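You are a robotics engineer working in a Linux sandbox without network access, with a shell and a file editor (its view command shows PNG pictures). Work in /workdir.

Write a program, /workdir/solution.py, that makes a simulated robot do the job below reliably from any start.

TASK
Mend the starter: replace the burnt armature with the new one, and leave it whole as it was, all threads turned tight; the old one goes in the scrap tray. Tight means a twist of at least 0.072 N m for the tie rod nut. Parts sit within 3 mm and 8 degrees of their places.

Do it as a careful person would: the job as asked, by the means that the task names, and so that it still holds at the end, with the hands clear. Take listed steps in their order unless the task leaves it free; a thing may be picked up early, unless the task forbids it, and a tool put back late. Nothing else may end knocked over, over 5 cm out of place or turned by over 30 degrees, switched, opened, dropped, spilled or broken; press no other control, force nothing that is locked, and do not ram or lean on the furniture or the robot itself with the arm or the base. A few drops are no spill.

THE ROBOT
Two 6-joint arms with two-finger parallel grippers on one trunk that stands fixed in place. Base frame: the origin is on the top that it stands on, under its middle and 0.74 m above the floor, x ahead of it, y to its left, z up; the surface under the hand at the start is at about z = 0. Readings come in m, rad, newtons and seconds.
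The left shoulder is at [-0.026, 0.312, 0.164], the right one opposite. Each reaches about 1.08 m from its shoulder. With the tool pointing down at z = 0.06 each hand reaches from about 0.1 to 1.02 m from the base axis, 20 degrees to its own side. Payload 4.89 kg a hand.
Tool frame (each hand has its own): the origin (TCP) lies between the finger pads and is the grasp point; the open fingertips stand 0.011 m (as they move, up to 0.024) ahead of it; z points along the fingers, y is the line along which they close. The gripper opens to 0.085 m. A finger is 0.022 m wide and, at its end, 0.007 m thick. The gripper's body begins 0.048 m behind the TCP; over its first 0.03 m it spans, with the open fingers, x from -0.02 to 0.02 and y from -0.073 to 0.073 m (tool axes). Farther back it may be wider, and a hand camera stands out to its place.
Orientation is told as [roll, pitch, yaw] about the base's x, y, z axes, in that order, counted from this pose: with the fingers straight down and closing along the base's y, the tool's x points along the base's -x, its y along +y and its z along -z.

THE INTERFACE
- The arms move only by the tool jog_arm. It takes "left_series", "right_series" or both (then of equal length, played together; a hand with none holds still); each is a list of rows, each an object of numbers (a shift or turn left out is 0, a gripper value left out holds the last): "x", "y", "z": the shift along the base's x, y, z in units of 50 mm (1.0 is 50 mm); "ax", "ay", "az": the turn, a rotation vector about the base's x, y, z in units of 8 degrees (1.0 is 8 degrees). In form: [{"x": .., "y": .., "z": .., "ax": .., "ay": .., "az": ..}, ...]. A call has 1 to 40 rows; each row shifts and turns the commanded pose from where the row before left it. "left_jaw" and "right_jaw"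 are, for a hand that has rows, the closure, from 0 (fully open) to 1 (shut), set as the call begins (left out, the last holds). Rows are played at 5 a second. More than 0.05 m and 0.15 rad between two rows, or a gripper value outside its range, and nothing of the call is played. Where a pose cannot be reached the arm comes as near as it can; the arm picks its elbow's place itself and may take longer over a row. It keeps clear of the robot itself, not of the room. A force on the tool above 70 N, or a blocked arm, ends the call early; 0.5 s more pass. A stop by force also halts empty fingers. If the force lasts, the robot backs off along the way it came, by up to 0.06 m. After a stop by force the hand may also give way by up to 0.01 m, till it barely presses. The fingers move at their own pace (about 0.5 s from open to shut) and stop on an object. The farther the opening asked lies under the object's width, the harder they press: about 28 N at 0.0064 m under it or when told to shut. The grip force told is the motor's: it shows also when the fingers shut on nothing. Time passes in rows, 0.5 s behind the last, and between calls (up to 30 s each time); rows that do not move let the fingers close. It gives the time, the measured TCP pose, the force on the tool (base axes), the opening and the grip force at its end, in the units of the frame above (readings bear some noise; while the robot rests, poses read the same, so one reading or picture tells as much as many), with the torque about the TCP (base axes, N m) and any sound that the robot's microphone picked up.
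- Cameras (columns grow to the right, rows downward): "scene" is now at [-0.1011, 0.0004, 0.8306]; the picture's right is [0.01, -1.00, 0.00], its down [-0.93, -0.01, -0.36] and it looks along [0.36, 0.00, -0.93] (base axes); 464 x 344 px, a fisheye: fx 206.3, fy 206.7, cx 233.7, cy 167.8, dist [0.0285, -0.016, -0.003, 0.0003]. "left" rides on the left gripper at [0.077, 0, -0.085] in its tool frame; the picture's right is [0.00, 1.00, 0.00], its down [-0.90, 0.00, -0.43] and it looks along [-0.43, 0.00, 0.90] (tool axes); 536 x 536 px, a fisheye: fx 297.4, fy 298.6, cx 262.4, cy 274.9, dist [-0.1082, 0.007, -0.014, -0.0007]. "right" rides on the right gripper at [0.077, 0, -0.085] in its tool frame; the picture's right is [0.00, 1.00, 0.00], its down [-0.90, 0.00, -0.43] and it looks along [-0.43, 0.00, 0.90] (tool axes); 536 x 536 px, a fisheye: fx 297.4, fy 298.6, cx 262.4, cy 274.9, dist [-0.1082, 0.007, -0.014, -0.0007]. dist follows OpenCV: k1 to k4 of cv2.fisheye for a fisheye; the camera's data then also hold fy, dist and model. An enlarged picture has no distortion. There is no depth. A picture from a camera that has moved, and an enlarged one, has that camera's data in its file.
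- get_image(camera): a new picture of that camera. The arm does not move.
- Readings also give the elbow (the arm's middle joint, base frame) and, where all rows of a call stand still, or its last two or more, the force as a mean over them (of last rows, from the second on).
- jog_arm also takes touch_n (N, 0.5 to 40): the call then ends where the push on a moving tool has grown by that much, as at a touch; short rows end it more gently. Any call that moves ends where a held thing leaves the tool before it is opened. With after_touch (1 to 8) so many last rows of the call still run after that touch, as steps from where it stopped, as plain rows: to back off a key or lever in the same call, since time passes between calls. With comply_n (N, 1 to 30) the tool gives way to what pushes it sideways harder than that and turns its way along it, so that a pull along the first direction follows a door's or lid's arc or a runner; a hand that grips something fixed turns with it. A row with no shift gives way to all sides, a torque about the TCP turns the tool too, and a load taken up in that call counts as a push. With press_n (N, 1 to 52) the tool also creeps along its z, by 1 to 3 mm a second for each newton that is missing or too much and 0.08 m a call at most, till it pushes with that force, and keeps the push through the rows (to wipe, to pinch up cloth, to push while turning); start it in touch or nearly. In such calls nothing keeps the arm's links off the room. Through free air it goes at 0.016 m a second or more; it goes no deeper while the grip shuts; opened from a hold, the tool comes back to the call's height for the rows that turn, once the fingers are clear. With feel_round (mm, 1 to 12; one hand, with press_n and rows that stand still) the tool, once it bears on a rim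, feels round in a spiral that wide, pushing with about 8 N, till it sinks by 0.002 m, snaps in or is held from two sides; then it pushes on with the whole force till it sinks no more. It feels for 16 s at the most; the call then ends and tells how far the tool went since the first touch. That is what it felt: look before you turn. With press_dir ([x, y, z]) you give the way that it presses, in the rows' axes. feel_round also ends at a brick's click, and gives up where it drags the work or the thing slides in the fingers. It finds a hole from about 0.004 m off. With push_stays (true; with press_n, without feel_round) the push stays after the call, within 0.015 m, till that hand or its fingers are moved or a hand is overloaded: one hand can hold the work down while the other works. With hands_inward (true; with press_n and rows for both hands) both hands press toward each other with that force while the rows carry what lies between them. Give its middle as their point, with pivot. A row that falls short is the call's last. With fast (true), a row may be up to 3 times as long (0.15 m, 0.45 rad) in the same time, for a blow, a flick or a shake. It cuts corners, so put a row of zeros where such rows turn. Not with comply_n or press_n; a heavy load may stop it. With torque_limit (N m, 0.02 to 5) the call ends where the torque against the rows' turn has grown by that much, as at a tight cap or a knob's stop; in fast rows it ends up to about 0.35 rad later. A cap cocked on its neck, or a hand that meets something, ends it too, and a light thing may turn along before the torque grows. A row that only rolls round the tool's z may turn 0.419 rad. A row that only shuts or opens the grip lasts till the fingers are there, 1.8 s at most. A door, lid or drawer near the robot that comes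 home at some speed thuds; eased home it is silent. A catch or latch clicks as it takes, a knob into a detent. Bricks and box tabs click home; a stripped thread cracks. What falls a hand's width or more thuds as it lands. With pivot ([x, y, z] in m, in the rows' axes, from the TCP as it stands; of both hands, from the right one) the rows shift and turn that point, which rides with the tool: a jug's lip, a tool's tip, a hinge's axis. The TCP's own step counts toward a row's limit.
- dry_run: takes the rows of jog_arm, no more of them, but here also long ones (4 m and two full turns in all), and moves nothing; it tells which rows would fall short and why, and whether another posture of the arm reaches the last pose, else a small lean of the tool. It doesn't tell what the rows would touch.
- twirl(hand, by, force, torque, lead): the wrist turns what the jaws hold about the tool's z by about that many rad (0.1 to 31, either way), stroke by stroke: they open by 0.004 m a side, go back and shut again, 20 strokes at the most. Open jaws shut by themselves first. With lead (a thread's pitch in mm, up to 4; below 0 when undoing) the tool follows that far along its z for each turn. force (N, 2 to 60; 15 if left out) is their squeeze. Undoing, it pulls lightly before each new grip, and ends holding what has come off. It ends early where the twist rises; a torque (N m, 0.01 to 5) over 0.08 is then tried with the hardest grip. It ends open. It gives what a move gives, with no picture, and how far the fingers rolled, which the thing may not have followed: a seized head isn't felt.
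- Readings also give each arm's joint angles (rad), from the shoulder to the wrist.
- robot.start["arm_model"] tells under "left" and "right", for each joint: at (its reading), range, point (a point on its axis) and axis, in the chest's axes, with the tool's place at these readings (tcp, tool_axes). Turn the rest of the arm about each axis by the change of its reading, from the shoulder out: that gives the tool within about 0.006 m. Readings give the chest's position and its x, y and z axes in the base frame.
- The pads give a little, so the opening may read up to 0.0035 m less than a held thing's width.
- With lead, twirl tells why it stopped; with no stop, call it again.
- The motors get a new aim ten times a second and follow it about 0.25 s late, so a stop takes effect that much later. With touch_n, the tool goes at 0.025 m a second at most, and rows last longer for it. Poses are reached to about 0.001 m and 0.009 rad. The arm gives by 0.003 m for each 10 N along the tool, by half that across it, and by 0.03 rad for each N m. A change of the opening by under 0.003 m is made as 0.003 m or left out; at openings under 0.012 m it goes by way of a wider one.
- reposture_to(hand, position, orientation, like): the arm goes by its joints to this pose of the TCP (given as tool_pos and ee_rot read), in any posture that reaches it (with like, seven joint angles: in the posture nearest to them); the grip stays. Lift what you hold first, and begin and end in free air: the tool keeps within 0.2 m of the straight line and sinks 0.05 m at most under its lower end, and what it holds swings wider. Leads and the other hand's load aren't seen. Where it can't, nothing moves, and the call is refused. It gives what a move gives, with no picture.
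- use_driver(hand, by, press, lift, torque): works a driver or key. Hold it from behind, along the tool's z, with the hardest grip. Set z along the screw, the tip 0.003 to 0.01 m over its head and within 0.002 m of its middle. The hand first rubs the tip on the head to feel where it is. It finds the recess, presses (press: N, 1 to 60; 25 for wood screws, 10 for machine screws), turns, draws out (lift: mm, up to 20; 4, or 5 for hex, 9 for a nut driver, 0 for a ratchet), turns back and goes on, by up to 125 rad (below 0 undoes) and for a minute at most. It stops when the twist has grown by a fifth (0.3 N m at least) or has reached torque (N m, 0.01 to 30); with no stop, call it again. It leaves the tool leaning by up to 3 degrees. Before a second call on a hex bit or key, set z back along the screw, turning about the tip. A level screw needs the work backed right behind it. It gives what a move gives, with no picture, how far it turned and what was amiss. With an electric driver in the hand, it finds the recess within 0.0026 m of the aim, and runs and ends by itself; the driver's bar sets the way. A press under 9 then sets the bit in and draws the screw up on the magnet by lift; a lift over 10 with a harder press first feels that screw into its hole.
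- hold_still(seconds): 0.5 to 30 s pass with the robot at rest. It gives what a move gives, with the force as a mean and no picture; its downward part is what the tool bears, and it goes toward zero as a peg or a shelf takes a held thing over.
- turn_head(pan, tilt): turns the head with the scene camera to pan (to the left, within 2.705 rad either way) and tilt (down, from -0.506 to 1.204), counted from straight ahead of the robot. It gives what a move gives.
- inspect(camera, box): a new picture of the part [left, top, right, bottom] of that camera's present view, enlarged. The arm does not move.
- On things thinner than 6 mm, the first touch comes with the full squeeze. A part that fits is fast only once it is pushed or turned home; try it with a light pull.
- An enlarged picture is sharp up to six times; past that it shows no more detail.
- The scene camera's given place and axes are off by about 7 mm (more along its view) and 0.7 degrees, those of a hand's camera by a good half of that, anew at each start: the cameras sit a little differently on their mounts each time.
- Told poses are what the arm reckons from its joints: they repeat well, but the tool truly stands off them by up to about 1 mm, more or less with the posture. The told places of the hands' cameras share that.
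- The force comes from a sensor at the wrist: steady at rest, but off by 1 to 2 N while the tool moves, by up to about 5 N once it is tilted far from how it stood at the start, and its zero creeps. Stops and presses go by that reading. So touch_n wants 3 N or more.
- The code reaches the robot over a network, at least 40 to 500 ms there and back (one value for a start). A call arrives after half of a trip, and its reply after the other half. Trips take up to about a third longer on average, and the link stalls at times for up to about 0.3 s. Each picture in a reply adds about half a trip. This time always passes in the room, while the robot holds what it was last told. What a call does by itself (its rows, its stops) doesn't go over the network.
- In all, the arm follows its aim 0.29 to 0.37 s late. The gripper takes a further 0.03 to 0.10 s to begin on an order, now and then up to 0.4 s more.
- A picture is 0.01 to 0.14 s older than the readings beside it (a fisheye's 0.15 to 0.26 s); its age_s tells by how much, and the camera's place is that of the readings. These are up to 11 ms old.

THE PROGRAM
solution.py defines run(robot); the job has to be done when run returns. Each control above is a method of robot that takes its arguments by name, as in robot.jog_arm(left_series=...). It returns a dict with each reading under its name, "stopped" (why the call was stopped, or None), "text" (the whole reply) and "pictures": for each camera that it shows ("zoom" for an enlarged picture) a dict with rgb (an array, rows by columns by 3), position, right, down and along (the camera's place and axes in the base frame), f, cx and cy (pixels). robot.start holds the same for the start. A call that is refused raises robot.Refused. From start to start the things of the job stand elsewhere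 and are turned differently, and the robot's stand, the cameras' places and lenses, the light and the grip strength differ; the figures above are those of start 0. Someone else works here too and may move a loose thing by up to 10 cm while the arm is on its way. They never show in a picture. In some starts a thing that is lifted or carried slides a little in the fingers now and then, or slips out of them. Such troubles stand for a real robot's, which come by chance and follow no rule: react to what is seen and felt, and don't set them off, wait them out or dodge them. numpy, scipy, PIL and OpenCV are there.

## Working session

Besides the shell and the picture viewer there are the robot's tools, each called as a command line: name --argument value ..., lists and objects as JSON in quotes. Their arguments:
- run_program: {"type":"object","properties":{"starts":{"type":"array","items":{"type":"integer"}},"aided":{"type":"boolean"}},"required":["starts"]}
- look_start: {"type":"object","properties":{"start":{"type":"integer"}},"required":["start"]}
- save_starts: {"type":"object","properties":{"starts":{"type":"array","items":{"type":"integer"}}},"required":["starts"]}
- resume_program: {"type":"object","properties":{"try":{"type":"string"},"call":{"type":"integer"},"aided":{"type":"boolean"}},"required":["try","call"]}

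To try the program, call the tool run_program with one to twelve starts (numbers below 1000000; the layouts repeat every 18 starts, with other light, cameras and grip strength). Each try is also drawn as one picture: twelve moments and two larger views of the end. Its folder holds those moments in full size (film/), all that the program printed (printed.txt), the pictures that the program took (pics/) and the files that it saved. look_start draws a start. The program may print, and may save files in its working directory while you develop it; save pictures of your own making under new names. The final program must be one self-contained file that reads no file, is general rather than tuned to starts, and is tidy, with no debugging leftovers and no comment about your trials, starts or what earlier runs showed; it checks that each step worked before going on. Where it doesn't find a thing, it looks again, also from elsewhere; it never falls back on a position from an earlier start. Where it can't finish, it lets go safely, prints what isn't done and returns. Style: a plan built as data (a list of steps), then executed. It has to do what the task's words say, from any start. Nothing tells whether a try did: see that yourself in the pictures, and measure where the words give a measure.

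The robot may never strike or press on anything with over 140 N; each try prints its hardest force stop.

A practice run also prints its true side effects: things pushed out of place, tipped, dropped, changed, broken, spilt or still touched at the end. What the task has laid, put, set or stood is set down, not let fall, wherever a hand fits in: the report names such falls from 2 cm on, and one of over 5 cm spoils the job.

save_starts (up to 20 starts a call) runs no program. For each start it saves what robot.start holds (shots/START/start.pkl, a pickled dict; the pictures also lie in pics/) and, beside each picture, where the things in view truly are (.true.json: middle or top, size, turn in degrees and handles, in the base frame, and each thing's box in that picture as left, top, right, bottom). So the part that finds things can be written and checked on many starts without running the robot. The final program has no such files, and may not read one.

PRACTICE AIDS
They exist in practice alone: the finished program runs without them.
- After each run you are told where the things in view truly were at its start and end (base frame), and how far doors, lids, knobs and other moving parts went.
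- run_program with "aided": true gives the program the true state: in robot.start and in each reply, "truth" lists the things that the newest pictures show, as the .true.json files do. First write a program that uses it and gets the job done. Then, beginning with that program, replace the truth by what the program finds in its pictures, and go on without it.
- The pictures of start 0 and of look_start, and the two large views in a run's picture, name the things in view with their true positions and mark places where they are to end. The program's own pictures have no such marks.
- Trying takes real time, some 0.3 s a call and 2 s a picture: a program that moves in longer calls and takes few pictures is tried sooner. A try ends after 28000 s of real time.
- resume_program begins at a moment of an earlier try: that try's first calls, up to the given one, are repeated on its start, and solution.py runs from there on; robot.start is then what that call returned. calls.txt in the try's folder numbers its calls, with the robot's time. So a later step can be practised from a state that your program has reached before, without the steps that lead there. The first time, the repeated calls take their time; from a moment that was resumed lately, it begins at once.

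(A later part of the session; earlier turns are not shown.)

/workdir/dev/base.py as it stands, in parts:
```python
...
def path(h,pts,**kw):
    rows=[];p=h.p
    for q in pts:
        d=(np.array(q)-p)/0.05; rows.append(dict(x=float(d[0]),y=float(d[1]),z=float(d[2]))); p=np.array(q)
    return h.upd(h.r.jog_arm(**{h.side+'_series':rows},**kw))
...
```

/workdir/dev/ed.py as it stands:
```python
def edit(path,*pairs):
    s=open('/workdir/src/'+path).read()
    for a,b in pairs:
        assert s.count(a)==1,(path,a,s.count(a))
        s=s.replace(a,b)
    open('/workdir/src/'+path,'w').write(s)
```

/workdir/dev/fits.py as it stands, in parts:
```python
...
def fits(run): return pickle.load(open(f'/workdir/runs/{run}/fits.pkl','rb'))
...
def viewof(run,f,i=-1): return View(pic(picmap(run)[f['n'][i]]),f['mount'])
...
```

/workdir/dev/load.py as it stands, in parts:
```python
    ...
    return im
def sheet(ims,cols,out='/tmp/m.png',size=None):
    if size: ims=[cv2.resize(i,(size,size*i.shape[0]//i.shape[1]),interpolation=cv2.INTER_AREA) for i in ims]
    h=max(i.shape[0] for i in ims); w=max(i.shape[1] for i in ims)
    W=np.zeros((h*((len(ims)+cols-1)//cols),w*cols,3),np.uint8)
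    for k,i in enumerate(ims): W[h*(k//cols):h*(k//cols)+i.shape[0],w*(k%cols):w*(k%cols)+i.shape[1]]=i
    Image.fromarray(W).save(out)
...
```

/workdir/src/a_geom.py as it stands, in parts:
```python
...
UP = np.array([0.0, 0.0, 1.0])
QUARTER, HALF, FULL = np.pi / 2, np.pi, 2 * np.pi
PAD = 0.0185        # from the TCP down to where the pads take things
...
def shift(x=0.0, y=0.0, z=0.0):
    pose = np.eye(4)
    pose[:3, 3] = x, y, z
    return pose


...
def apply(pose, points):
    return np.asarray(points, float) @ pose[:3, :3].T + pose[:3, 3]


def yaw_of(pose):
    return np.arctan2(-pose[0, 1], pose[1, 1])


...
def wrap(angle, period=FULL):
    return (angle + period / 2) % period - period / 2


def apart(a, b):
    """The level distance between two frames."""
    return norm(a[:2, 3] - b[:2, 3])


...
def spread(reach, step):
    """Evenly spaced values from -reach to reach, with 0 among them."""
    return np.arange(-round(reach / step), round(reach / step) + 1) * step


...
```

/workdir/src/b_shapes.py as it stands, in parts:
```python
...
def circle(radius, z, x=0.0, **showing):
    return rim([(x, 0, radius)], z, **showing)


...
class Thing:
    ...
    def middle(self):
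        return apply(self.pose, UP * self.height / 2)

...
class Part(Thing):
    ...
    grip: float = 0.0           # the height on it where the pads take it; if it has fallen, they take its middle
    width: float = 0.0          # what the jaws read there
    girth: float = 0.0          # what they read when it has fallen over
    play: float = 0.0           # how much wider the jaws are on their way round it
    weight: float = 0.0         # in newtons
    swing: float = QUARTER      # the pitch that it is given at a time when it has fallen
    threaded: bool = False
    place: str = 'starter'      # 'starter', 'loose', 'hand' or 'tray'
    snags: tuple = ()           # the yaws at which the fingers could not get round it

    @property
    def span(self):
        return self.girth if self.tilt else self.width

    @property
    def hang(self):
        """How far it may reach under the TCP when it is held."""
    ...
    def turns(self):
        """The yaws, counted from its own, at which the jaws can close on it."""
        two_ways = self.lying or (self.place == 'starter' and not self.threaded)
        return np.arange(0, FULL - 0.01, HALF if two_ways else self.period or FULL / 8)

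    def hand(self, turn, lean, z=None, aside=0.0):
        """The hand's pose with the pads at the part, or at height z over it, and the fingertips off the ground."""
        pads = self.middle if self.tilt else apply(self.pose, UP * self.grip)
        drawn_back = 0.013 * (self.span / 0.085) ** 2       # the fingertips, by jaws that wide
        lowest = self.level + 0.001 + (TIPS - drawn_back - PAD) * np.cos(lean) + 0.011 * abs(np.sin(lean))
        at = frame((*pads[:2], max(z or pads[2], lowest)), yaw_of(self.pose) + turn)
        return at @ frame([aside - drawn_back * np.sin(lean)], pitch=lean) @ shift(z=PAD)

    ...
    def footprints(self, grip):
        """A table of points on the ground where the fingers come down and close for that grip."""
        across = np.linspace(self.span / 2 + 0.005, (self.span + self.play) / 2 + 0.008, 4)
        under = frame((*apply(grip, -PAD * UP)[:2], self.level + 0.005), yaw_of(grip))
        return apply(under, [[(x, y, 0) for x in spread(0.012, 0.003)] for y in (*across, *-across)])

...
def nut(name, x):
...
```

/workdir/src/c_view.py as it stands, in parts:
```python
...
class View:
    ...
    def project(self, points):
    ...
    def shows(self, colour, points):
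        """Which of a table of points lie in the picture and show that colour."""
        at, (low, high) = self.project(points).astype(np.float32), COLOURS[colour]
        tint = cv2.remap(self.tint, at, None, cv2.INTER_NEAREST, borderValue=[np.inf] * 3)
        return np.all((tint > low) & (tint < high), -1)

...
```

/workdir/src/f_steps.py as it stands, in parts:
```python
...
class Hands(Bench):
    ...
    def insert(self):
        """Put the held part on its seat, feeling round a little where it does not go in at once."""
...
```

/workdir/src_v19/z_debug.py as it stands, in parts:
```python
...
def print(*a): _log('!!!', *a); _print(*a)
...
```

```bash
cd /workdir; cat src/f_steps.py
```

```text
# ---------------------------------------------------------------- handling the parts

HOVER = 0.035       # how far over a grip the hand stops for a last look
TRAY_FLOOR = 0.004


class Hands(Bench):
    """Taking, carrying and putting down."""

    def drawback(self, part, grip):
        """What counts against a grip: a yaw that has failed, things under the fingers, being off centre or askew."""
        snags = sum(abs(wrap(yaw_of(grip) - snag, HALF)) < 0.3 for snag in part.snags)
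        ground, view = part.footprints(grip), self.surroundings
        blocked = 1 - np.mean(view.shows('wood', ground) | view.shows('blue', ground) & (part.level > 0.005))
        blocked = blocked + 0.5 if blocked > 0.04 and grip[2, 3] < 0.05 else 0
        off_centre = norm((apply(grip, -PAD * UP) - part.middle)[:2])
        askew = part.period >= QUARTER and abs(grip[:3, 1] @ part.pose[:3, 1]) < 0.9
        return 0.04 * snags + 0.1 * blocked + 2 * off_centre + 0.03 * askew

    def choose(self, part, ways):
        return self.best(ways, f'take the {part.name}', part.hang, drawback=partial(self.drawback, part))

    def sight(self, part, ways=Part.grips):
        """Bring the open jaws over a part and see exactly how it sits."""
        seated = part.place == 'starter'
        self.surroundings = self.find(self.starter if seated else part)
        if seated:
            part.pose = self.starter.pose @ part.seat
        self.travel(shift(z=HOVER) @ self.choose(part, ways(part))[0], part.span + part.play)
        if seated and not part.threaded:
            return
        views = self.surroundings, self.arm.picture(part.points, 0.016)
        radius, lifts = (0.0, np.arange(-0.001, 0.015, 0.0007)) if seated else (0.002, spread(0.014, 0.001))
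        turn = part.period / 2 if part.threaded and not part.lying else 0.06
        pose, score = self.match(views[1], part, part.pose, radius, lifts, turn)
        if part.small and not seated and not part.lying:
            flipped = self.match(views[1], part, part.pose @ frame(UP * part.height, pitch=HALF), radius, lifts, turn)
            pose, score = flipped if flipped[1] > 1.2 * score else (pose, score)
        if score < SURE:
            part.place, part.lost = 'loose', True
            raise Trouble(f'the {part.name} is no longer there')
        if seated:
            part.pose = refine(views[1:], part.outline, pose, (0, 0, 0.001, 0, 0, 0.1))
            return
        # Along this line of sight, the part is where the view from above crosses it, or else right on the bench.
        seen = replace(part, pose=pose)
        ray = seen.middle - views[1].camera[:3, 3]
        ray /= ray[2]
        rise = (part.middle - seen.middle)[:2] @ ray[:2] / (ray[:2] @ ray[:2] + 0.02)
        rise = rise if seen.level + rise > 0.004 else -seen.level
        part.pose = refine(views, part.outline_at(pose), shift(*rise * ray) @ pose, part.freedom)

    def straddle(self, part, ways=Part.grips):
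        """Lower the open jaws round the part that was just sighted; the way that they go on."""
        arm, way = self.arm, self.choose(part, ways(part))
        grip, hover = way[0], shift(z=HOVER) @ way[0]
        if not np.allclose(hover, arm.pose, atol=0.6):
            self.travel(hover)
        arm.line_up(hover, -PAD * UP)
        touched = arm.move(arm.at_height(grip[2, 3]), stride=0.003, touch_n=5)
        short = (arm.pose - grip)[2, 3]
        if short > (part.radius / 2 if part.lying else 0.004):
            part.snags += (yaw_of(grip),)
            raise Trouble(f'the fingers met something on their way to the {part.name}')
        arm.line_up(shift(z=short + 0.0015) @ grip if touched or short > 0.0015 else grip, -PAD * UP)
        return way

    def unscrew(self, nut):
        """Turn a nut until it comes off its rod and stays in the jaws."""
        for _ in range(6):
            self.sight(nut)
            self.straddle(nut)
            self.arm.do('twirl', hand=self.arm.side, by=-31, force=20, torque=1.0, lead=-1.0)
            if self.arm.holding:
                nut.pose[2, 3] = self.arm.pose[2, 3] - PAD - nut.grip
                return
        raise Trouble(f'the {nut.name} does not come off')

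    def grasp(self, part, z):
        """Close the jaws on the part between them, note how it sits there, and lift the hand to height z."""
        arm, place = self.arm, part.place
        arm.jaws(0 if part.threaded or part.tilt else part.span - 0.0045 - 0.001 * part.weight)
        if not (arm.holding and -0.0035 < arm.read('grip_width') - part.span < 0.1 * part.span):
            part.place, part.lost, part.snags = 'loose', True, (*part.snags, yaw_of(arm.pose))
            raise Trouble(f'the jaws missed the {part.name}')
        start = arm.pose
        hold = inv(start) @ part.pose
        pitch = frame(pitch=pitch_of(hold))
        yaw = yaw_of(pitch.T @ hold)
        yaw = yaw - part.period * round(wrap(yaw, HALF) / part.period) if part.period >= QUARTER else 0
        self.hold = shift(hold[0, 3], 0, hold[2, 3]) @ pitch @ frame(yaw=yaw)
        self.held, part.place, part.pose, part.snags = part, 'hand', start @ self.hold, ()
        if arm.move(arm.within_reach(arm.at_height(z)), stride=0.004, touch_n=5 + part.weight) and arm.holding:
            arm.move(start, stride=0.002, touch_n=5 + part.weight)
            self.release(place)
            part.lost, part.perches = True, ()
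            raise Trouble(f'the {part.name} sticks')
        self.check_grip()

    def take(self, part):
        """Get the part into the jaws, whichever way up it is, and lift it clear."""
        if part.threaded and part.place == 'starter':
            self.unscrew(part)
        else:
            self.sight(part)
            self.straddle(part)
        self.grasp(part, max(CRUISE + part.hang, self.arm.pose[2, 3] + 0.01))

    def check_grip(self):
        if not self.arm.holding:
            raise Trouble(f'the {self.held.name} has left the jaws')

    def check_hold(self):
        """See whether the held part has slid or turned in the jaws; too little of a nut shows there to tell."""
        arm, part = self.arm, self.held
        if part.threaded:
            return self.check_grip()
        pads, outline = arm.pose @ shift(z=-PAD), moved(part.outline, shift(z=PAD) @ self.hold)
        view = arm.picture(apply(pads, outline[:, :3]), 0.016)
        self.check_grip()
        turn = 0.3 if part.period >= QUARTER else 0.0
        slips = product(np.arange(-0.01, 0.003, 0.002), spread(0.21, 0.03))
        found, _ = search(view, outline, [pads @ frame(UP * z, pitch=pitch) for z, pitch in slips], 0.004, 0.0013)
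        turns = product(spread(turn, 0.02), spread(0.015, 0.015))
        found, _ = search(view, outline, [found @ frame((), *angles) for angles in turns], 0.001, 0.001)
        found = refine([view], outline, found, (0.002, 0.001, 0.002, 0, 0.03, turn / 6))
        (shown, before, _), (_, after, _) = (view.edges(outline, pose) for pose in (pads, found))
        moved_by = norm(after - before, axis=1)[shown].max(initial=0) * view.pixel(pads[:3, 3])
        old, new = (search(view, outline, [pose], 0, 0.001)[1] for pose in (pads, found))
        if moved_by > 0.0015 and new > max(SURE, 1.1 * old):
            # The picture tells little along its line of sight, and a part does not slide upward.
            ray = found[:3, 3] - view.camera[:3, 3]
            found = shift(*ray / ray[2] * min(0.0, (pads - found)[2, 3])) @ found
            self.hold = inv(arm.pose) @ found @ shift(z=PAD) @ self.hold

    def lower(self, goal):
        """Bring the held part straight down till it bears; how far over the goal the hand is then."""
        arm = self.arm
        stopped = arm.move(arm.at_height(goal[2, 3] - 0.014), stride=0.001, touch_n=4 + self.held.weight)
        self.check_grip()
        if not stopped:
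            raise Trouble(f'nothing bears the {self.held.name}')
        return (arm.pose - goal)[2, 3]

    def leave(self, place):
        """Note that the held part is out of the jaws, under where it was."""
        part = self.held
        part.pose = self.arm.pose @ self.hold
        part.pose, part.place, self.held = part.resting(part.middle[:2], yaw_of(part.pose), part.tilt), place, None

    def release(self, place):
        """Open the jaws where the part has come to rest, and rise."""
        self.leave(place)
        self.arm.jaws(self.arm.read('grip_width') + 0.014)
        self.arm.go(self.above(self.arm.pose), stride=0.01)

    def descend(self, pose, gap):
        """Carry the held part to that gap over the pose, feeling for anything in the way."""
        arm, part = self.arm, self.held
        self.travel(self.above(pose @ inv(self.hold)))
        self.check_hold()
        goal = shift(z=gap) @ pose @ inv(self.hold)
        arm.line_up(self.above(goal), self.hold[:3, 3])
        if arm.move(goal, stride=0.004, touch_n=4 + part.weight):
            self.check_grip()
            raise Trouble(f'the {part.name} met something on its way down')

    def on_site(self, part, site):
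        """The part's pose on a site, the same way up as it was; the site's yaw is that of the hand."""
        return site @ part.resting((0, 0), yaw_of(self.hold), part.tilt)

    def put_down(self, site, place):
        pose = self.on_site(self.held, site)
        self.descend(pose, 0.02)
        if self.lower(pose @ inv(self.hold)) > 0.012:
            raise Trouble(f'something is under the {self.held.name}')
        self.release(place)

    def put_back(self):
        """Lower a part that is still held where it was taken, till it bears, and let go."""
        if self.held:
            start = self.held.pose @ inv(self.hold)
            self.travel(self.above(start))
            self.lower(start)
            self.release('loose')

    def ways_down(self, part, site, turning):
        """The ways to put a part on a site and, if it is for turning, to go on and do that there."""
        there = replace(part, pose=self.on_site(part, site))
        down = there.pose @ inv(self.hold)
        return [[down, shift(z=CRUISE) @ way[0], *way] for way in there.turnings()] if turning else [[down]]

    def bare_site(self, part, cramped=()):
        """Where a part can be put: on bare bench between the arms, leaving the wide places free.

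        Given the places that were too cramped for turning it, a site elsewhere that has room for that.
        """
        middle, loose = self.starter.pose[:2, 3] * (0.9, 0.6), self.parts_in('loose')
        turns = YAWS[[0, 1, 7, 2, 6, 3, 5, 4]] if cramped else YAWS[[0, 2, 6, 4]]
        for margin in np.linspace(0.015, 0.005, 8):
            need = max(part.reach if part.lying else part.radius, (part.span + part.play) / 2, 0.018) + margin
            room = distance_transform_edt(self.wood) * CELL
            for other in self.starter, *loose:
                room = np.minimum(room, norm(GROUND - other.middle[:2], axis=-1) - max(other.radius, other.height / 2))
            for place in cramped:
                room[norm(GROUND - place, axis=-1) < 0.025] = 0
            spots, room = (table[::3, ::3][room[::3, ::3] > need] for table in (GROUND, room))
            crowding = sum((0.14 - norm(spots - other.middle[:2], axis=1)).clip(0) for other in loose if other.colour)
            crowding += sum((0.2 - norm(spots - arm.shoulder[:2], axis=1)).clip(0) for arm in self.arms)
            spots = spots[np.argsort(norm(spots - middle, axis=1) + 3 * room + 3 * crowding)[:200]]
            sites = (frame(spot, self.arm.swing(frame(spot)) + turn) for spot, turn in product(spots, turns))
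            with suppress(Cramped):
                ways = (way for site in sites for way in self.ways_down(part, site, bool(cramped)))
                way = self.best(ways, '', part.hang, 0.7 * ROOM)
                site = frame(apply(way[0] @ self.hold, UP * part.height / 2)[:2], yaw_of(way[0]))
                view = self.look([site[:3, 3]], 0.1, yaws=yaw_of(site) + YAWS)
                for other in loose:
                    if other.colour:
                        self.spot(view, other, 0.13)
                distance = norm(GROUND - site[:2, 3], axis=-1)
                bare = view.ground('wood')[distance < need - 0.005].mean() > 0.975
                if bare and self.room(way, self.posts()) > NO_ROOM:
                    return site
                self.wood &= distance > 0.006
        raise Cramped(f'the {self.arm.side} arm finds no bare spot for the {part.name}')

    def set_aside(self, part):
        """Put a part on bare bench; for one that is on the starter, the site is found before it is taken."""
        if part.place == 'loose':
            self.take(part)
        if part.place == 'starter':
            self.hold = shift(z=-part.hang)
        site = self.bare_site(part)
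        if part.place == 'starter':
            self.take(part)
        self.put_down(site, 'loose')

    def turn_over(self, part):
        """Give a fallen part one turn toward upright, where it lies."""
        self.sight(part, Part.turnings)
        if not part.tilt:
            return
        _, lifted, turned, end = self.straddle(part, Part.turnings)
        self.grasp(part, lifted[2, 3])
        self.arm.go(turned, stride=0.01)
        self.lower(end)
        self.release('loose')
        part.lost = True

    def stand_up(self, part):
        """Turn a loose part until it is the right way up, moving it to where there is room for that."""
        cramped = []
        for _ in range(6):
            self.find(part)
            if not part.tilt:
                return
            try:
                self.turn_over(part)
            except Cramped:
                cramped.append(part.middle[:2])
                self.take(part)
                self.put_down(self.bare_site(part, cramped), 'loose')
        raise Trouble(f'the {part.name} does not stand up')

    def starter_has_moved(self):
        """Whether the end of the base plate that shows beside the hand is off its known place."""
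        pose = self.starter.pose
        near = BASE_PLATE[BASE_PLATE[:, 0] * (pose[:3, 0] @ self.arm.pose[:3, 0]) < 0]
        found, score = search(self.arm.picture(apply(pose, near[:, :3])), near, [pose], 0.008, 0.0007)
        return score < SURE or apart(found, pose) > 0.002

    def insert(self):
        """Put the held part on its seat, feeling round a little where it does not go in at once."""
        arm, part, starter = self.arm, self.held, self.starter
        ways = [[starter.pose @ part.seat @ frame(yaw=turn) @ inv(self.hold)] for turn in (0, HALF)]
        goal = self.best(ways, f'put the {part.name} on', enough=ROOM / 2 if part.period >= QUARTER else np.inf)[0]
        seat, gap = inv(starter.pose) @ goal @ self.hold, part.entry - part.seat[2, 3]
        self.travel(self.above(goal))
        if self.starter_has_moved():
            self.find(starter)
        self.descend(starter.pose @ seat, gap)
        for offset in ((0, 0), *(0.0009 * around(6)), *(0.0018 * around(8))):
            goal = shift(*offset) @ starter.pose @ seat @ inv(self.hold)
            arm.line_up(shift(z=gap) @ goal, self.hold[:3, 3])
            if self.lower(goal) < part.leeway:
                return self.release('starter')
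            arm.go(arm.at_height(goal[2, 3] + gap), stride=0.004)
            self.check_hold()
        raise Trouble(f'the {part.name} does not go home')

    def lay_in_tray(self):
        """Put the held armature in the tray on its side; if it is upright, lower it about its foot."""
        arm, part = self.arm, self.held
        self.find(self.tray)
        headings = np.add.outer((0, HALF), spread(0.5, 0.25)).ravel()
        if part.lying:
            sites = [self.tray.pose @ frame(UP * TRAY_FLOOR, heading) for heading in headings]
            way = self.best([[self.on_site(part, site) @ inv(self.hold)] for site in sites], 'reach into the tray')
            return self.put_down(frame(sites[0][:3, 3], yaw_of(way[0])), 'tray')
        slant = np.radians(np.linspace(14, 87, 24))
        heights = np.maximum(part.grip * np.cos(slant) + 0.004 * np.sin(slant),
                             (part.grip - 0.0325) * np.cos(slant) + part.radius * np.sin(slant)) + TRAY_FLOOR + 0.0015
        runs = part.grip * (np.sin(slant.clip(0, np.radians(62))) - np.sin(slant[0])) - 0.012
        ways = [[self.tray.pose @ frame(yaw=heading) @ frame((run, 0, height), facing, lean * np.cos(facing)) @ shift(z=PAD)
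                 for run, height, lean in zip(runs, heights, np.radians(np.linspace(*leans, len(slant))))]
                for heading, facing, *leans in product(headings, (0, HALF), (30, 42), (0, 12, 24, 36))]
        way = self.best(ways, 'reach into the tray')
        self.travel(shift(z=0.06) @ way[0])
        arm.move(shift(z=0.012) @ way[0], stride=0.004, touch_n=5)
        if not arm.move(shift(z=-0.03) @ way[0], stride=0.001, touch_n=3) or not arm.holding:
            raise Trouble(f'the {part.name} did not meet the floor of the tray')
        pads = apply(arm.pose, -PAD * UP)[2]
        way = [shift(z=min(0.0, pads - height)) @ pose for pose, height in zip(way, heights)]
        if arm.move(*way, stride=0.003, touch_n=15) and arm.pose[2, 3] > way[-1][2, 3] + 0.008:
            raise Trouble(f'the {part.name} does not lie down')
        self.release('tray')
        part.pose = part.resting(self.tray.pose[:3, 3], yaw_of(part.pose), QUARTER)
```

```bash
cd /workdir; cat src/g_plan.py src/z_debug.py; cat /tmp/t3.py
```

```text
# ---------------------------------------------------------------- the job

FIRM = 0.12         # N m; the twist that the nuts are given, well over the 0.072 asked for
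TIGHT = 0.085       # N m; the least that will do where the hexagon begins to prise the jaws apart


class Job(Hands):
    """The steps. Each starts from whatever state things are in, so it can be tried again."""

    def survey(self):
        """Find the things and the bounds of the bench, and bring out the arm that suits the starter's place."""
        self.use(None)
        for arm in self.arms:
            for stop in arm.way_to_rest:
                arm.go(stop)
        view = self.overview()
        self.starter.pose = frame(yaw=QUARTER)
        if not self.spot(view, self.starter):
            raise Trouble('the starter is not to be seen')
        hidden = [thing for thing in (self.tray, *self.parts_in('loose')) if not self.spot(view, thing)]
        for thing in hidden:
            thing.pose, thing.lost = self.starter.pose, True
        wood = largest(view.ground('wood'))
        self.wall = GROUND[wood][:, 1].min() + 0.015
        self.wood = wood & (GROUND[..., 1] > self.wall + 0.18)      # nearer the wall the hand has no room
        pale = view.ground('pale') & np.all(GROUND > (self.starter.pose[0, 3], self.wall + 0.025), -1)
        patches, _ = label(pale)
        pale &= np.bincount(patches.ravel())[patches] > 300
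        self.leaflets = np.array([GROUND[column.argmax(), k] for k, column in enumerate(pale.T)
                                  if column.any() and k % 3 == 0]).reshape(-1, 2)
        work = [self.starter.pose @ shift(x, 0, z) for x, z in ((ROD, 0.15), (-ROD, 0.15), (ROD, 0.19), (-ROD, 0.19),
                                                                (0, 0.118), (0, 0.27))]
        self.worker = max(self.arms, key=lambda arm: min(0.015, *(
            max(self.gap(arm, pose @ frame(yaw=turn), self.posts(), pose[:3, 3]) for turn in (0, HALF)) for pose in work)))
        self.use(self.worker)
        for thing in hidden:
            self.find(thing)

    def locate(self, part):
        """Find a loose part; a nut may turn out to be on its rod after all."""
        if part.place == 'loose':
            self.find(part)
            if part.threaded and apart(part.pose, self.starter.pose @ part.seat) < 0.003:
                part.place = 'starter'

    def remove(self, part):
        """Take a part off the starter and put it on the bench."""
        self.locate(part)
        if part.place == 'starter' or apart(part.pose, self.starter.pose) < self.starter.radius:
            self.set_aside(part)
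            self.find(part)

    def scrap(self, part):
        """Lay a part in the scrap tray, and see that it is there."""
        if part.place != 'tray':
            self.find(self.tray)
            self.take(part)
            self.lay_in_tray()
        view = self.find(self.tray)
        inside = np.all(abs((GROUND - self.tray.pose[:2, 3]) @ self.tray.pose[:2, :2]) < (0.064, 0.049), -1)
        if np.sum(inside & ~view.ground('red', TRAY_FLOOR + part.radius)) * CELL ** 2 < 2 * part.radius ** 2:
            part.place, part.lost = 'loose', True
            raise Trouble(f'the {part.name} is not in the tray')

    def fit(self, part):
        """Put a part on its seat in the starter; a flat one has to show there straight."""
        self.locate(part)
        if part.place != 'starter':
            if part.tilt:
                self.stand_up(part)
            self.find(self.starter)
            self.take(part)
            if part.tilt:
                raise Trouble(f'the {part.name} has fallen over')
            self.insert()
        if part.period >= QUARTER:
            view = self.find(self.starter)
            seat = self.starter.pose @ part.seat
            part.pose, score = self.match(view, part, seat, 0.006, turn=QUARTER / 2)
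            if score < SURE or apart(part.pose, seat) > 0.0025 or abs(wrap(yaw_of(part.pose) - yaw_of(seat))) > 0.1:
                part.place = 'loose'
                raise Trouble(f'the {part.name} is off its seat')

    def run_down(self, nut):
        """Screw a nut down its rod until it bears on the cover."""
        self.fit(nut)
        stopped = None
        for _ in range(7):
            self.sight(nut)
            if stopped and nut.pose[2, 3] < nut.seat[2, 3] + 0.002:
                return
            self.straddle(nut)
            stopped = self.arm.do('twirl', hand=self.arm.side, by=31, force=15, torque=0.1, lead=1.0)
        self.take(nut)
        raise Trouble(f'the {nut.name} does not go down its thread')

    def tighten(self, nut):
        """Turn a nut on with the hardest grip until the wrist feels that it is tight."""
        arm = self.arm
        for _ in range(4):
            self.sight(nut)
            self.straddle(nut)
            slack, twist, tight = arm.twist(), 0.0, False
            arm.jaws(0)
            start = arm.pose
            for turn in np.arange(0.1, 1.05, 0.1):
                if tight or not arm.holding:
                    break
                arm.go(start @ frame(yaw=-turn))
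                twist = max(twist, arm.twist() - slack)
                tight = twist >= (TIGHT if arm.read('grip_width') > nut.width + 0.0006 else FIRM)
            arm.jaws(nut.width + nut.play)
            if tight:
                return
        raise Trouble(f'the {nut.name} does not get tight')

    def withdraw(self):
        """Take the hand clear."""
        self.use(None)

    def recover(self):
        """Get the hand up out of the work and empty: note a part that has left the jaws, or put it down."""
        arm, part = self.arm, self.held
        arm.do('hold_still', seconds=1)
        if part and not arm.holding:
            self.leave('loose')
            part.lost = True
        if not self.held:
            arm.jaws(arm.read('grip_width') + 0.01)
        arm.move(arm.at_height(arm.pose[2, 3] + 0.015), stride=0.005)
        arm.go(self.above(arm.pose), stride=0.01)
        if self.held:
            self.set_aside(part)

    def carry_out(self, step, parts):
        """Do one step, trying again after trouble; whether it is done."""
        trouble = None
        for arm in self.arms:
            arm.dead_ends = []
        for _ in range(8):
            try:
                if not trouble:
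                    self.use(self.worker)
                elif self.arm:
                    self.recover()
                    self.use(self.other(self.arm) if isinstance(trouble, Cramped) else self.arm)
                getattr(self, step)(*parts)
                return True
            except (Trouble, self.robot.Refused) as error:
                trouble = error
                print(f'{step}: {error}')
        return False

    def give_up(self):
        """Put down what is held and take the hand clear."""
        for action in self.recover, self.put_back, self.withdraw:
            with suppress(Trouble, self.robot.Refused):
                if self.arm:
                    action()


PLAN = [
    ('survey',),
    ('remove', 'first nut'),
    ('remove', 'second nut'),
    ('remove', 'end cover'),
    ('remove', 'brush plate'),
    ('scrap', 'burnt armature'),
    ('fit', 'new armature'),
    ('fit', 'brush plate'),
    ('fit', 'end cover'),
    ('run_down', 'first nut'),
    ('run_down', 'second nut'),
    ('tighten', 'first nut'),
    ('tighten', 'second nut'),
    ('withdraw',),
]


def run(robot):
    job = Job(robot)
    for number, (step, *names) in enumerate(PLAN):
        if not job.carry_out(step, [job.parts[name] for name in names]):
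            job.give_up()
            print('Not done:', '; '.join(' '.join(rest) for rest in PLAN[number:]))
            return
    print('The starter is mended and the burnt armature is in the scrap tray.')


# ================================================================ DEV ONLY
import pickle as _pk, sys as _sys, time as _time, traceback as _tb
_LOG = open('log.txt', 'w'); _FITS = []; _J = []
def _log(*a): _LOG.write(' '.join(map(str, a)) + '\n'); _LOG.flush()
def _p(p): return '[%.1f %.1f %.1f y%.1f l%.1f]' % (*(1e3 * p[:3, 3]), np.degrees(yaw_of(p)), np.degrees(lean_of(p)))
def _name(o):
    j = _J[0]
    return next((t.name for t in (j.starter, j.tray, *j.parts.values()) if t.outline is o or t.profile is o), 'held ' + j.held.name if j.held else '?')
_WATCH = ('starter case', 'scrap tray', 'tie rod nut', 'end cover', 'brush plate', 'new armature', 'burnt armature')
class _Proxy:
    def __init__(s, r): s._r = r; s.start = r.start; s.Refused = r.Refused; s.n = 0; s.seen = {}
    def __getattr__(s, name):
        def call(**k):
            s.n += 1; o = getattr(s._r, name)(**k); fr = _sys._getframe(1); chain = []
            while fr and len(chain) < 4:
                if fr.f_code.co_name not in ('do', 'move', 'go', 'carry_out', 'run', '_run'): chain.append(fr.f_code.co_name)
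                if fr.f_code.co_name == 'carry_out': break
                fr = fr.f_back
            sd = 'right' if 'right_series' in k or k.get('hand') == 'right' or k.get('camera') == 'right' else 'left'
            if name == 'dry_run':
                if 'short' in o['text']: _log('   DRY', chain[-1], o['text'][:130])
                return o
            if name == 'hold_still' and _J[0].arm: sd = _J[0].arm.side
            for p in o.get('pictures', {}).values(): p['n'] = s.n
            ks = {a: (len(b) if a.endswith('series') else round(b, 3) if isinstance(b, float) else b) for a, b in k.items()}
            line = '#%d t%.0f %s %s %s' % (s.n, o.get('time', 0), '<'.join(c for c in chain if c[0] != '<'), name, ','.join(f'{a[-6:]}={b}' for a, b in ks.items()))
            if sd + '_tool_pos' in o and name != 'inspect':
                line += ' %s F%s Mz%s w%s g%s' % (_p(frame(o[sd + '_tool_pos'], *o[sd + '_ee_rot'][::-1])), o[sd + '_force'], o[sd + '_moment'][2], o[sd + '_grip_width'], o[sd + '_gripper_force'])
            if o.get('stopped'): line += ' STOP ' + str(o['stopped'])[:160]
            ex = [l for l in o['text'].split('\n') if not l.startswith(('time', 'left_', 'right_', 'chest', 'head pan', 'stopped')) and l.strip() and 'joints allow' not in l]
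            if ex and name not in ('inspect', 'get_image'): line += ' TEXT ' + ' | '.join(ex)[:220]
            _log(line)
            tr = o.get('truth')
            if tr:
                tr = tr if isinstance(tr, list) else tr['things']
                new = []
                for t in tr:
                    if t['name'] in _WATCH:
                        txt = '%s %s y%s l%s z%s' % (t['name'], t['centre'][:2], t['yaw'], t['tilt'], t['foot_top_z'][0])
                        if txt not in s.seen: s.seen[txt] = 1; new.append(txt)
                if new: _log('   TRUE', '; '.join(new))
            return o
        return call
_search, _refine = search, refine
def search(view, outline, poses, radius, step, odds=None):
    t = _time.process_time(); pose, score = _search(view, outline, poses, radius, step, odds)
    if _sys._getframe(1).f_code.co_name == 'check_hold' or (_sys._getframe(1).f_code.co_name == '<listcomp>' and score < .3 and radius < .01): return pose, score
    _log('   search', _name(outline), 'r%.0f' % (radius * 1e3), _p(pose), 'score %.2f' % score, 'cpu %.1f' % (_time.process_time() - t))
    _FITS.append(dict(kind='search', n=[view.picture.get('n')], name=_name(outline), outline=outline, pose=pose, mount=view.mount, score=score, by=_sys._getframe(1).f_code.co_name))
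    return pose, score
def refine(views, outline, pose, *a, **k):
    new = _refine(views, outline, pose, *a, **k); by = _sys._getframe(1).f_code.co_name
    _log('   refine', _name(outline), _p(new), ('slip ' + _p(shift(z=PAD) @ inv(_J[0].arm.pose) @ new)) if by == 'check_hold' else '', np.round(views[0].mount * 1e3, 1) if len(views) > 2 else '')
    _FITS.append(dict(kind='refine', n=[v.picture.get('n') for v in views], name=_name(outline), outline=outline, pose=new, mount=views[0].mount, by=by, hand=_J[0].arm.pose))
    return new
_carry, _init, _run, _print = Job.carry_out, Job.__init__, run, print
def _carry_out(self, step, parts):
    _log('=== STEP', step, [p.name for p in parts]); ok = _carry(self, step, parts)
    _pk.dump([{**f, 'outline': f['outline'].astype(np.float32) if f['kind'] == 'refine' or f['score'] < .35 else None} for f in _FITS], open('fits.pkl', 'wb'))
    return ok
def _new_init(self, robot): _J[:] = [self]; _init(self, robot)
Job.carry_out, Job.__init__ = _carry_out, _new_init
_check = Job.check_hold
def _check_hold(self):
    old = self.hold; _check(self)
    if old is not self.hold: _log('   HOLD', _p(old), '->', _p(self.hold))
Job.check_hold = _check_hold
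def print(*a): _log('!!!', *a); _print(*a)
def run(robot):
    try: _run(_Proxy(robot))
    except Exception: _log(_tb.format_exc()); raise
import sys; sys.path.insert(0,'/workdir/dev')
from fits import *
mk={'first nut':nut('a',0),'second nut':nut('a',0),'end cover':end_cover(),'brush plate':brush_plate(),'new armature':armature('a'),'burnt armature':armature('a')}
n=0;bad=[]
for d in sorted(glob.glob('/workdir/runs/0*')):
    run=os.path.basename(d)
    if int(run[:3])<17 or not os.path.exists(d+'/fits.pkl'): continue
    for f in fits(run):
        if f['kind']=='refine' and f['by']=='sight' and len(f['n'])==2 and f['name'] in mk:
            p=replace(mk[f['name']],pose=f['pose'],place='loose'); v=viewof(run,f,0); W=[w[0] for w in p.grips()][::21]
            if W[0][2,3]>.05: continue
            b=[1-np.mean(v.shows('wood',g)|v.shows('blue',g)&(p.level>.005)) for g in map(p.footprints,W)]; n+=1
            if max(b)>.04 and 'plate' not in f['name']: bad.append('%s#%d %s %s'%(run[1:].replace('_start','/'),f['n'][0],f['name'][-3:],np.round(b[:len(b)//2],2)))
            if run=='022_start40' and f['n'][0]==552: print(np.array([1-np.mean(v.shows('wood',p.footprints(w[0]))) for w in p.grips()]).reshape(6,7,3)[:3,:2].round(2).tolist())
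print(n,len(bad)); print('; '.join(bad))
```

```bash
cd /workdir; cat dev/fits.py dev/load.py; grep -n "#55[0-9] \|#56[0-9] \|#57[0-9] " runs/022_start40/log.txt | cut -c1-230 | head -30
cat > /tmp/t4.py <<'E'
import sys; sys.path.insert(0,'/workdir/dev')
from fits import *
run='022_start40'
for f in fits(run):
    if f['kind']=='refine' and f['by']=='sight' and len(f['n'])==2 and f['n'][0]==552:
        p=replace(nut('a',0),pose=f['pose'],place='loose'); v=viewof(run,f,0)
        print(p.middle,p.level,p.tilt,np.degrees(yaw_of(p.pose)), 'hand',f['hand'][:3,3],np.degrees(yaw_of(f['hand'])))
        im=cv2.resize(v.rgb.astype(np.uint8),None,fx=1.5,fy=1.5)
        for t,c in zip(p.turns[:3],((255,0,0),(0,255,0),(0,0,255))):
            g=p.footprints(p.hand(t,0))
            print(np.degrees(yaw_of(p.hand(t,0))),1-v.shows('wood',g).mean())
            for q in v.project(g).reshape(-1,2): cv2.circle(im,tuple(int(x) for x in q*1.5),2,c,-1)
        cv2.imwrite('/tmp/m.png',im[...,::-1])
E
python3 /tmp/t4.py
```

```text
import sys,pickle; sys.path.insert(0,'/workdir/dev')
from load import *
def fits(run): return pickle.load(open(f'/workdir/runs/{run}/fits.pkl','rb'))
import functools,re
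@functools.cache
def picmap(run):
    ns=[int(l.split()[0][1:]) for l in open(f'/workdir/runs/{run}/log.txt') if l.startswith('#') and ' inspect ' in l]
    fs=sorted(glob.glob(f'/workdir/runs/{run}/pics/*_zoom.png'),key=lambda f:int(os.path.basename(f).split('_')[0]))
    return dict(zip(ns,fs))
def viewof(run,f,i=-1): return View(pic(picmap(run)[f['n'][i]]),f['mount'])
def label_im(im,t): cv2.putText(im,t,(4,22),0,.8,(255,255,0),2); return im
if __name__=='__main__':
    name,by=sys.argv[1],sys.argv[2]; ims=[]
    for run in sys.argv[4:]:
        for f in fits(run):
            if f['kind']=='refine' and name in f['name'] and (by=='any' or f['by']==by):
                v=viewof(run,f); ims.append(label_im(draw(v,[(f['outline'].astype(float),f['pose'])]),f'{run[9:]}#{f["n"][-1]}'))
    n=int(sys.argv[3]); ims=ims[:n]; sheet(ims,4,size=400); print(len(ims),ims[0].shape)
import sys,json,glob,os,numpy as np,cv2
from PIL import Image
_src=''.join(open(f).read() for f in sorted(glob.glob('/workdir/src/[a-y]_*.py')))
exec(compile(_src,'sol','exec'),globals())
def pic(path):
    d=json.load(open(path[:-4]+'.json')); d['rgb']=np.array(Image.open(path).convert('RGB')); return d
def pics(run,pat='*zoom.png'): return sorted(glob.glob(f'/workdir/runs/{run}/pics/{pat}'))
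def draw(view,items,scale=1,im=None):
    im=cv2.resize(np.clip(view.rgb,0,255).astype(np.uint8),None,fx=scale,fy=scale,interpolation=cv2.INTER_CUBIC)
    for o,p in items:
        sh,at,n=view.edges(o,p)
        for u,v in at[sh]: cv2.circle(im,(int(round(((u+.5)*scale-.5)*16)),int(round(((v+.5)*scale-.5)*16))),10,(0,255,0),-1,cv2.LINE_AA,4)
    return im
def sheet(ims,cols,out='/tmp/m.png',size=None):
    if size: ims=[cv2.resize(i,(size,size*i.shape[0]//i.shape[1]),interpolation=cv2.INTER_AREA) for i in ims]
    h=max(i.shape[0] for i in ims); w=max(i.shape[1] for i in ims)
    W=np.zeros((h*((len(ims)+cols-1)//cols),w*cols,3),np.uint8)
    for k,i in enumerate(ims): W[h*(k//cols):h*(k//cols)+i.shape[0],w*(k%cols):w*(k%cols)+i.shape[1]]=i
    Image.fromarray(W).save(out)
SS=[(.355,-.235),(.305,-.285),(.355,-.235),(.305,-.235),(.255,-.385),(.355,-.385),(.355,-.235),(.255,-.235),(.355,-.285),(.305,-.285),(.255,-.385),(.255,-.385),(.255,-.235),(.355,-.235),(.355,-.235),(.255,-.385),(.305,-.435),(.255,-.235)]
np.set_printoptions(precision=2,suppress=True,linewidth=200)
641:#550 t1362 travel<look<examine jog_arm series=22 [239.3 -385.6 186.1 y-70.6 l0.1] F[-0.5, 0.8, 0.4] Mz-0.01 w0.0101 g0.1
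642:#551 t1363 picture<look<examine<find hold_still econds=0.5 [239.5 -385.4 186.4 y-70.6 l0.2] F[-0.4, 0.5, 0.7] Mz-0.02 w0.0101 g0.0
643:#552 t0 picture<look<examine<find inspect camera=left,box=[217, 99, 306, 188]
646:#554 t1365 travel<sight<take jog_arm series=7,ft_jaw=0.741 [210.8 -309.3 180.6 y-25.1 l9.9] F[-0.1, 0.3, 0.9] Mz-0.01 w0.0221 g0.0
647:#555 t1367 travel<sight<take jog_arm series=3 [210.8 -309.9 61.7 y-25.2 l10.1] F[-0.4, 0.3, 1.4] Mz-0.02 w0.0221 g0.0
648:#556 t1368 picture<sight<take<fit hold_still econds=0.5 [210.8 -309.9 61.9 y-25.2 l10.2] F[-0.4, 0.2, 1.7] Mz-0.02 w0.0221 g0.1
649:#557 t0 picture<sight<take<fit inspect camera=left,box=[217, 231, 306, 320]
653:#559 t1370 travel<straddle<take jog_arm series=3 [210.8 -309.5 180.9 y-25.2 l10.1] F[-0.5, 0.1, 0.1] Mz-0.03 w0.0221 g0.1
654:#560 t1372 travel<straddle<take jog_arm series=7 [212.5 -307.1 181.1 y-76.9 l10.0] F[-0.6, 0.4, 1.1] Mz-0.01 w0.0221 g0.1
655:#561 t1373 travel<straddle<take jog_arm series=3 [212.2 -306.3 60.6 y-76.4 l10.0] F[0.2, 0.0, 0.6] Mz-0.03 w0.0221 g0.0
656:#562 t1374 line_up<straddle<take jog_arm series=1 [212.3 -306.3 61.9 y-76.3 l10.0] F[-0.4, 0.4, 1.2] Mz-0.02 w0.0221 g0.1
657:#563 t1375 line_up<straddle<take jog_arm series=1 [211.9 -307.3 61.9 y-76.3 l10.0] F[-0.3, 0.3, 1.1] Mz-0.02 w0.0221 g0.1
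658:#564 t1376 line_up<straddle<take jog_arm series=1 [212.1 -306.4 61.9 y-76.4 l10.0] F[-1.1, 0.0, 2.2] Mz0.0 w0.0221 g0.0
659:#565 t1379 straddle<take<fit jog_arm series=12,ouch_n=5 [212.1 -306.5 32.5 y-76.4 l10.0] F[-0.5, 0.3, 1.8] Mz0.0 w0.0221 g0.1 STOP stopped in row 12 (left hand): the force on the tool changed by as much as was asked; the comma
661:#566 t1381 recover hold_still econds=1 [212.1 -306.5 32.5 y-76.4 l10.0] F[-0.2, 0.0, 1.6] Mz-0.01 w0.0221 g0.2
662:#567 t1382 jaws<recover jog_arm series=3,ft_jaw=0.622 [212.1 -306.5 32.4 y-76.4 l10.0] F[-0.4, 0.2, 1.4] Mz-0.01 w0.0319 g0.1
663:#568 t1386 recover jog_arm series=15 [212.1 -306.4 181.0 y-76.4 l10.0] F[-0.4, 0.2, 0.5] Mz-0.03 w0.0319 g0.1
664:#570 t1388 travel<look<examine jog_arm series=3 [231.8 -387.7 186.0 y-76.3 l0.3] F[-0.4, 0.3, -0.1] Mz-0.01 w0.0319 g0.0
665:#571 t1389 picture<look<examine<find hold_still econds=0.5 [232.1 -387.7 186.1 y-76.3 l0.3] F[-0.5, 0.1, 0.2] Mz-0.01 w0.0319 g0.1
666:#572 t0 picture<look<examine<find inspect camera=left,box=[216, 97, 305, 186]
669:#574 t1395 travel<look<examine jog_arm series=23 [255.0 -305.3 185.8 y89.8 l0.1] F[0.3, -0.8, 0.9] Mz-0.01 w0.0319 g0.2
670:#575 t1396 picture<look<examine<find hold_still econds=0.5 [254.9 -305.5 185.6 y89.8 l0.1] F[0.0, -0.6, 0.7] Mz0.0 w0.0319 g0.1
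671:#576 t0 picture<look<examine<find inspect camera=left,box=[150, 39, 373, 262]
674:#578 t1402 travel<look<examine jog_arm series=23 [234.5 -388.2 186.3 y-76.0 l0.0] F[-0.8, 0.3, 0.2] Mz-0.02 w0.0319 g0.1
675:#579 t1403 picture<look<examine<find hold_still econds=0.5 [234.1 -388.1 186.1 y-75.9 l0.0] F[-0.7, 0.1, 0.2] Mz-0.02 w0.0319 g0.0
[ 0.21 -0.31  0.01] 8.673617379884035e-19 0.0 -76.54030824959715 hand [ 0.21 -0.31  0.06] -25.189853202866058
-76.54030824959715 0.01388888888888884
-16.540308249597146 0.29166666666666663
43.459691750402854 0.25
```

View /tmp/m.png

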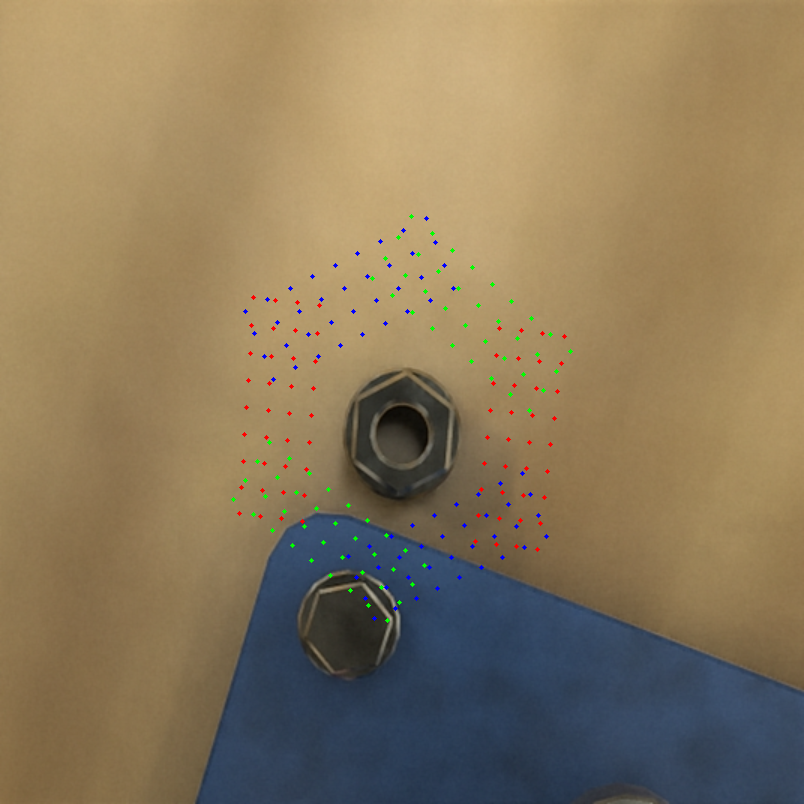

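```bash
cd /workdir; cat > /tmp/e1.py <<'E'
import sys; sys.path.insert(0,'/workdir/dev')
from ed import edit
edit('b_shapes.py',("for x in spread(0.012, 0.003)] for y","for x in spread(0.015, 0.003)] for y"),
 ("snags: tuple = ()           # the yaws at which the fingers could not get round it","snags: tuple = ()           # the grips with which the fingers could not get round it"))
edit('f_steps.py',('''        """What counts against a grip: a yaw that has failed, things under the fingers, being off centre or askew."""
        snags = sum(abs(wrap(yaw_of(grip) - snag, HALF)) < 0.3 for snag in part.snags)
        ground, view = part.footprints(grip), self.surroundings
''','''        """What counts against a grip: being like a failed one, things under the fingers, being off centre or askew."""
        pads, ground, view = grip @ shift(z=-PAD), part.footprints(grip), self.surroundings
        snags = sum(1 + (apart(pads, snag @ shift(z=-PAD)) < 0.003)
                    for snag in part.snags if abs(wrap(yaw_of(grip) - yaw_of(snag), HALF)) < 0.3)
'''),
("blocked > 0.04 and","blocked > 0.025 and"),
("off_centre = norm((apply(grip, -PAD * UP) - part.middle)[:2])","off_centre = norm(pads[:2, 3] - part.middle[:2])"),
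("return 0.04 * snags","return 0.025 * snags"),
("part.snags += (yaw_of(grip),)","part.snags += (grip,)"),
("(*part.snags, yaw_of(arm.pose))","(*part.snags, arm.pose)"))
E
python3 /tmp/e1.py; sed -i 's/max(b)>.04/max(b)>.025/' /tmp/t3.py; python3 /tmp/t3.py
```

```text
[[[0.06, 0.19, 0.0], [0.06, 0.19, 0.0]], [[0.28, 0.38, 0.19], [0.28, 0.38, 0.19]], [[0.24, 0.16, 0.32], [0.24, 0.16, 0.32]]]
186 22
17/6#434 nut [1. 1. 1.]; 17/6#458 nut [1. 1. 1.]; 17/6#483 nut [1. 1. 1.]; 17/6#508 nut [1. 1. 1.]; 17/6#534 nut [1. 1. 1.]; 17/6#558 nut [1. 1. 1.]; 17/6#581 nut [1. 1. 1.]; 17/9#379 ure [0.16]; 18/0#906 nut [0.67]; 18/5#447 ver [0.38]; 18/5#596 nut [0.15 0.12 0.  ]; 19/7#132 nut [0.11]; 19/7#1129 nut [0.23 0.25 0.  ]; 22/40#552 nut [0.06 0.28 0.24]; 22/40#580 nut [0.05 0.28 0.24]; 22/40#607 nut [0.07 0.3  0.25]; 22/40#630 nut [0.05 0.3  0.24]; 22/40#655 nut [0.06 0.3  0.24]; 22/40#679 nut [0.05 0.3  0.25]; 22/40#705 nut [0.05 0.3  0.24]; 22/47#490 nut [0.17 0.11 0.28]; 22/47#514 nut [0.16 0.1  0.27]
```

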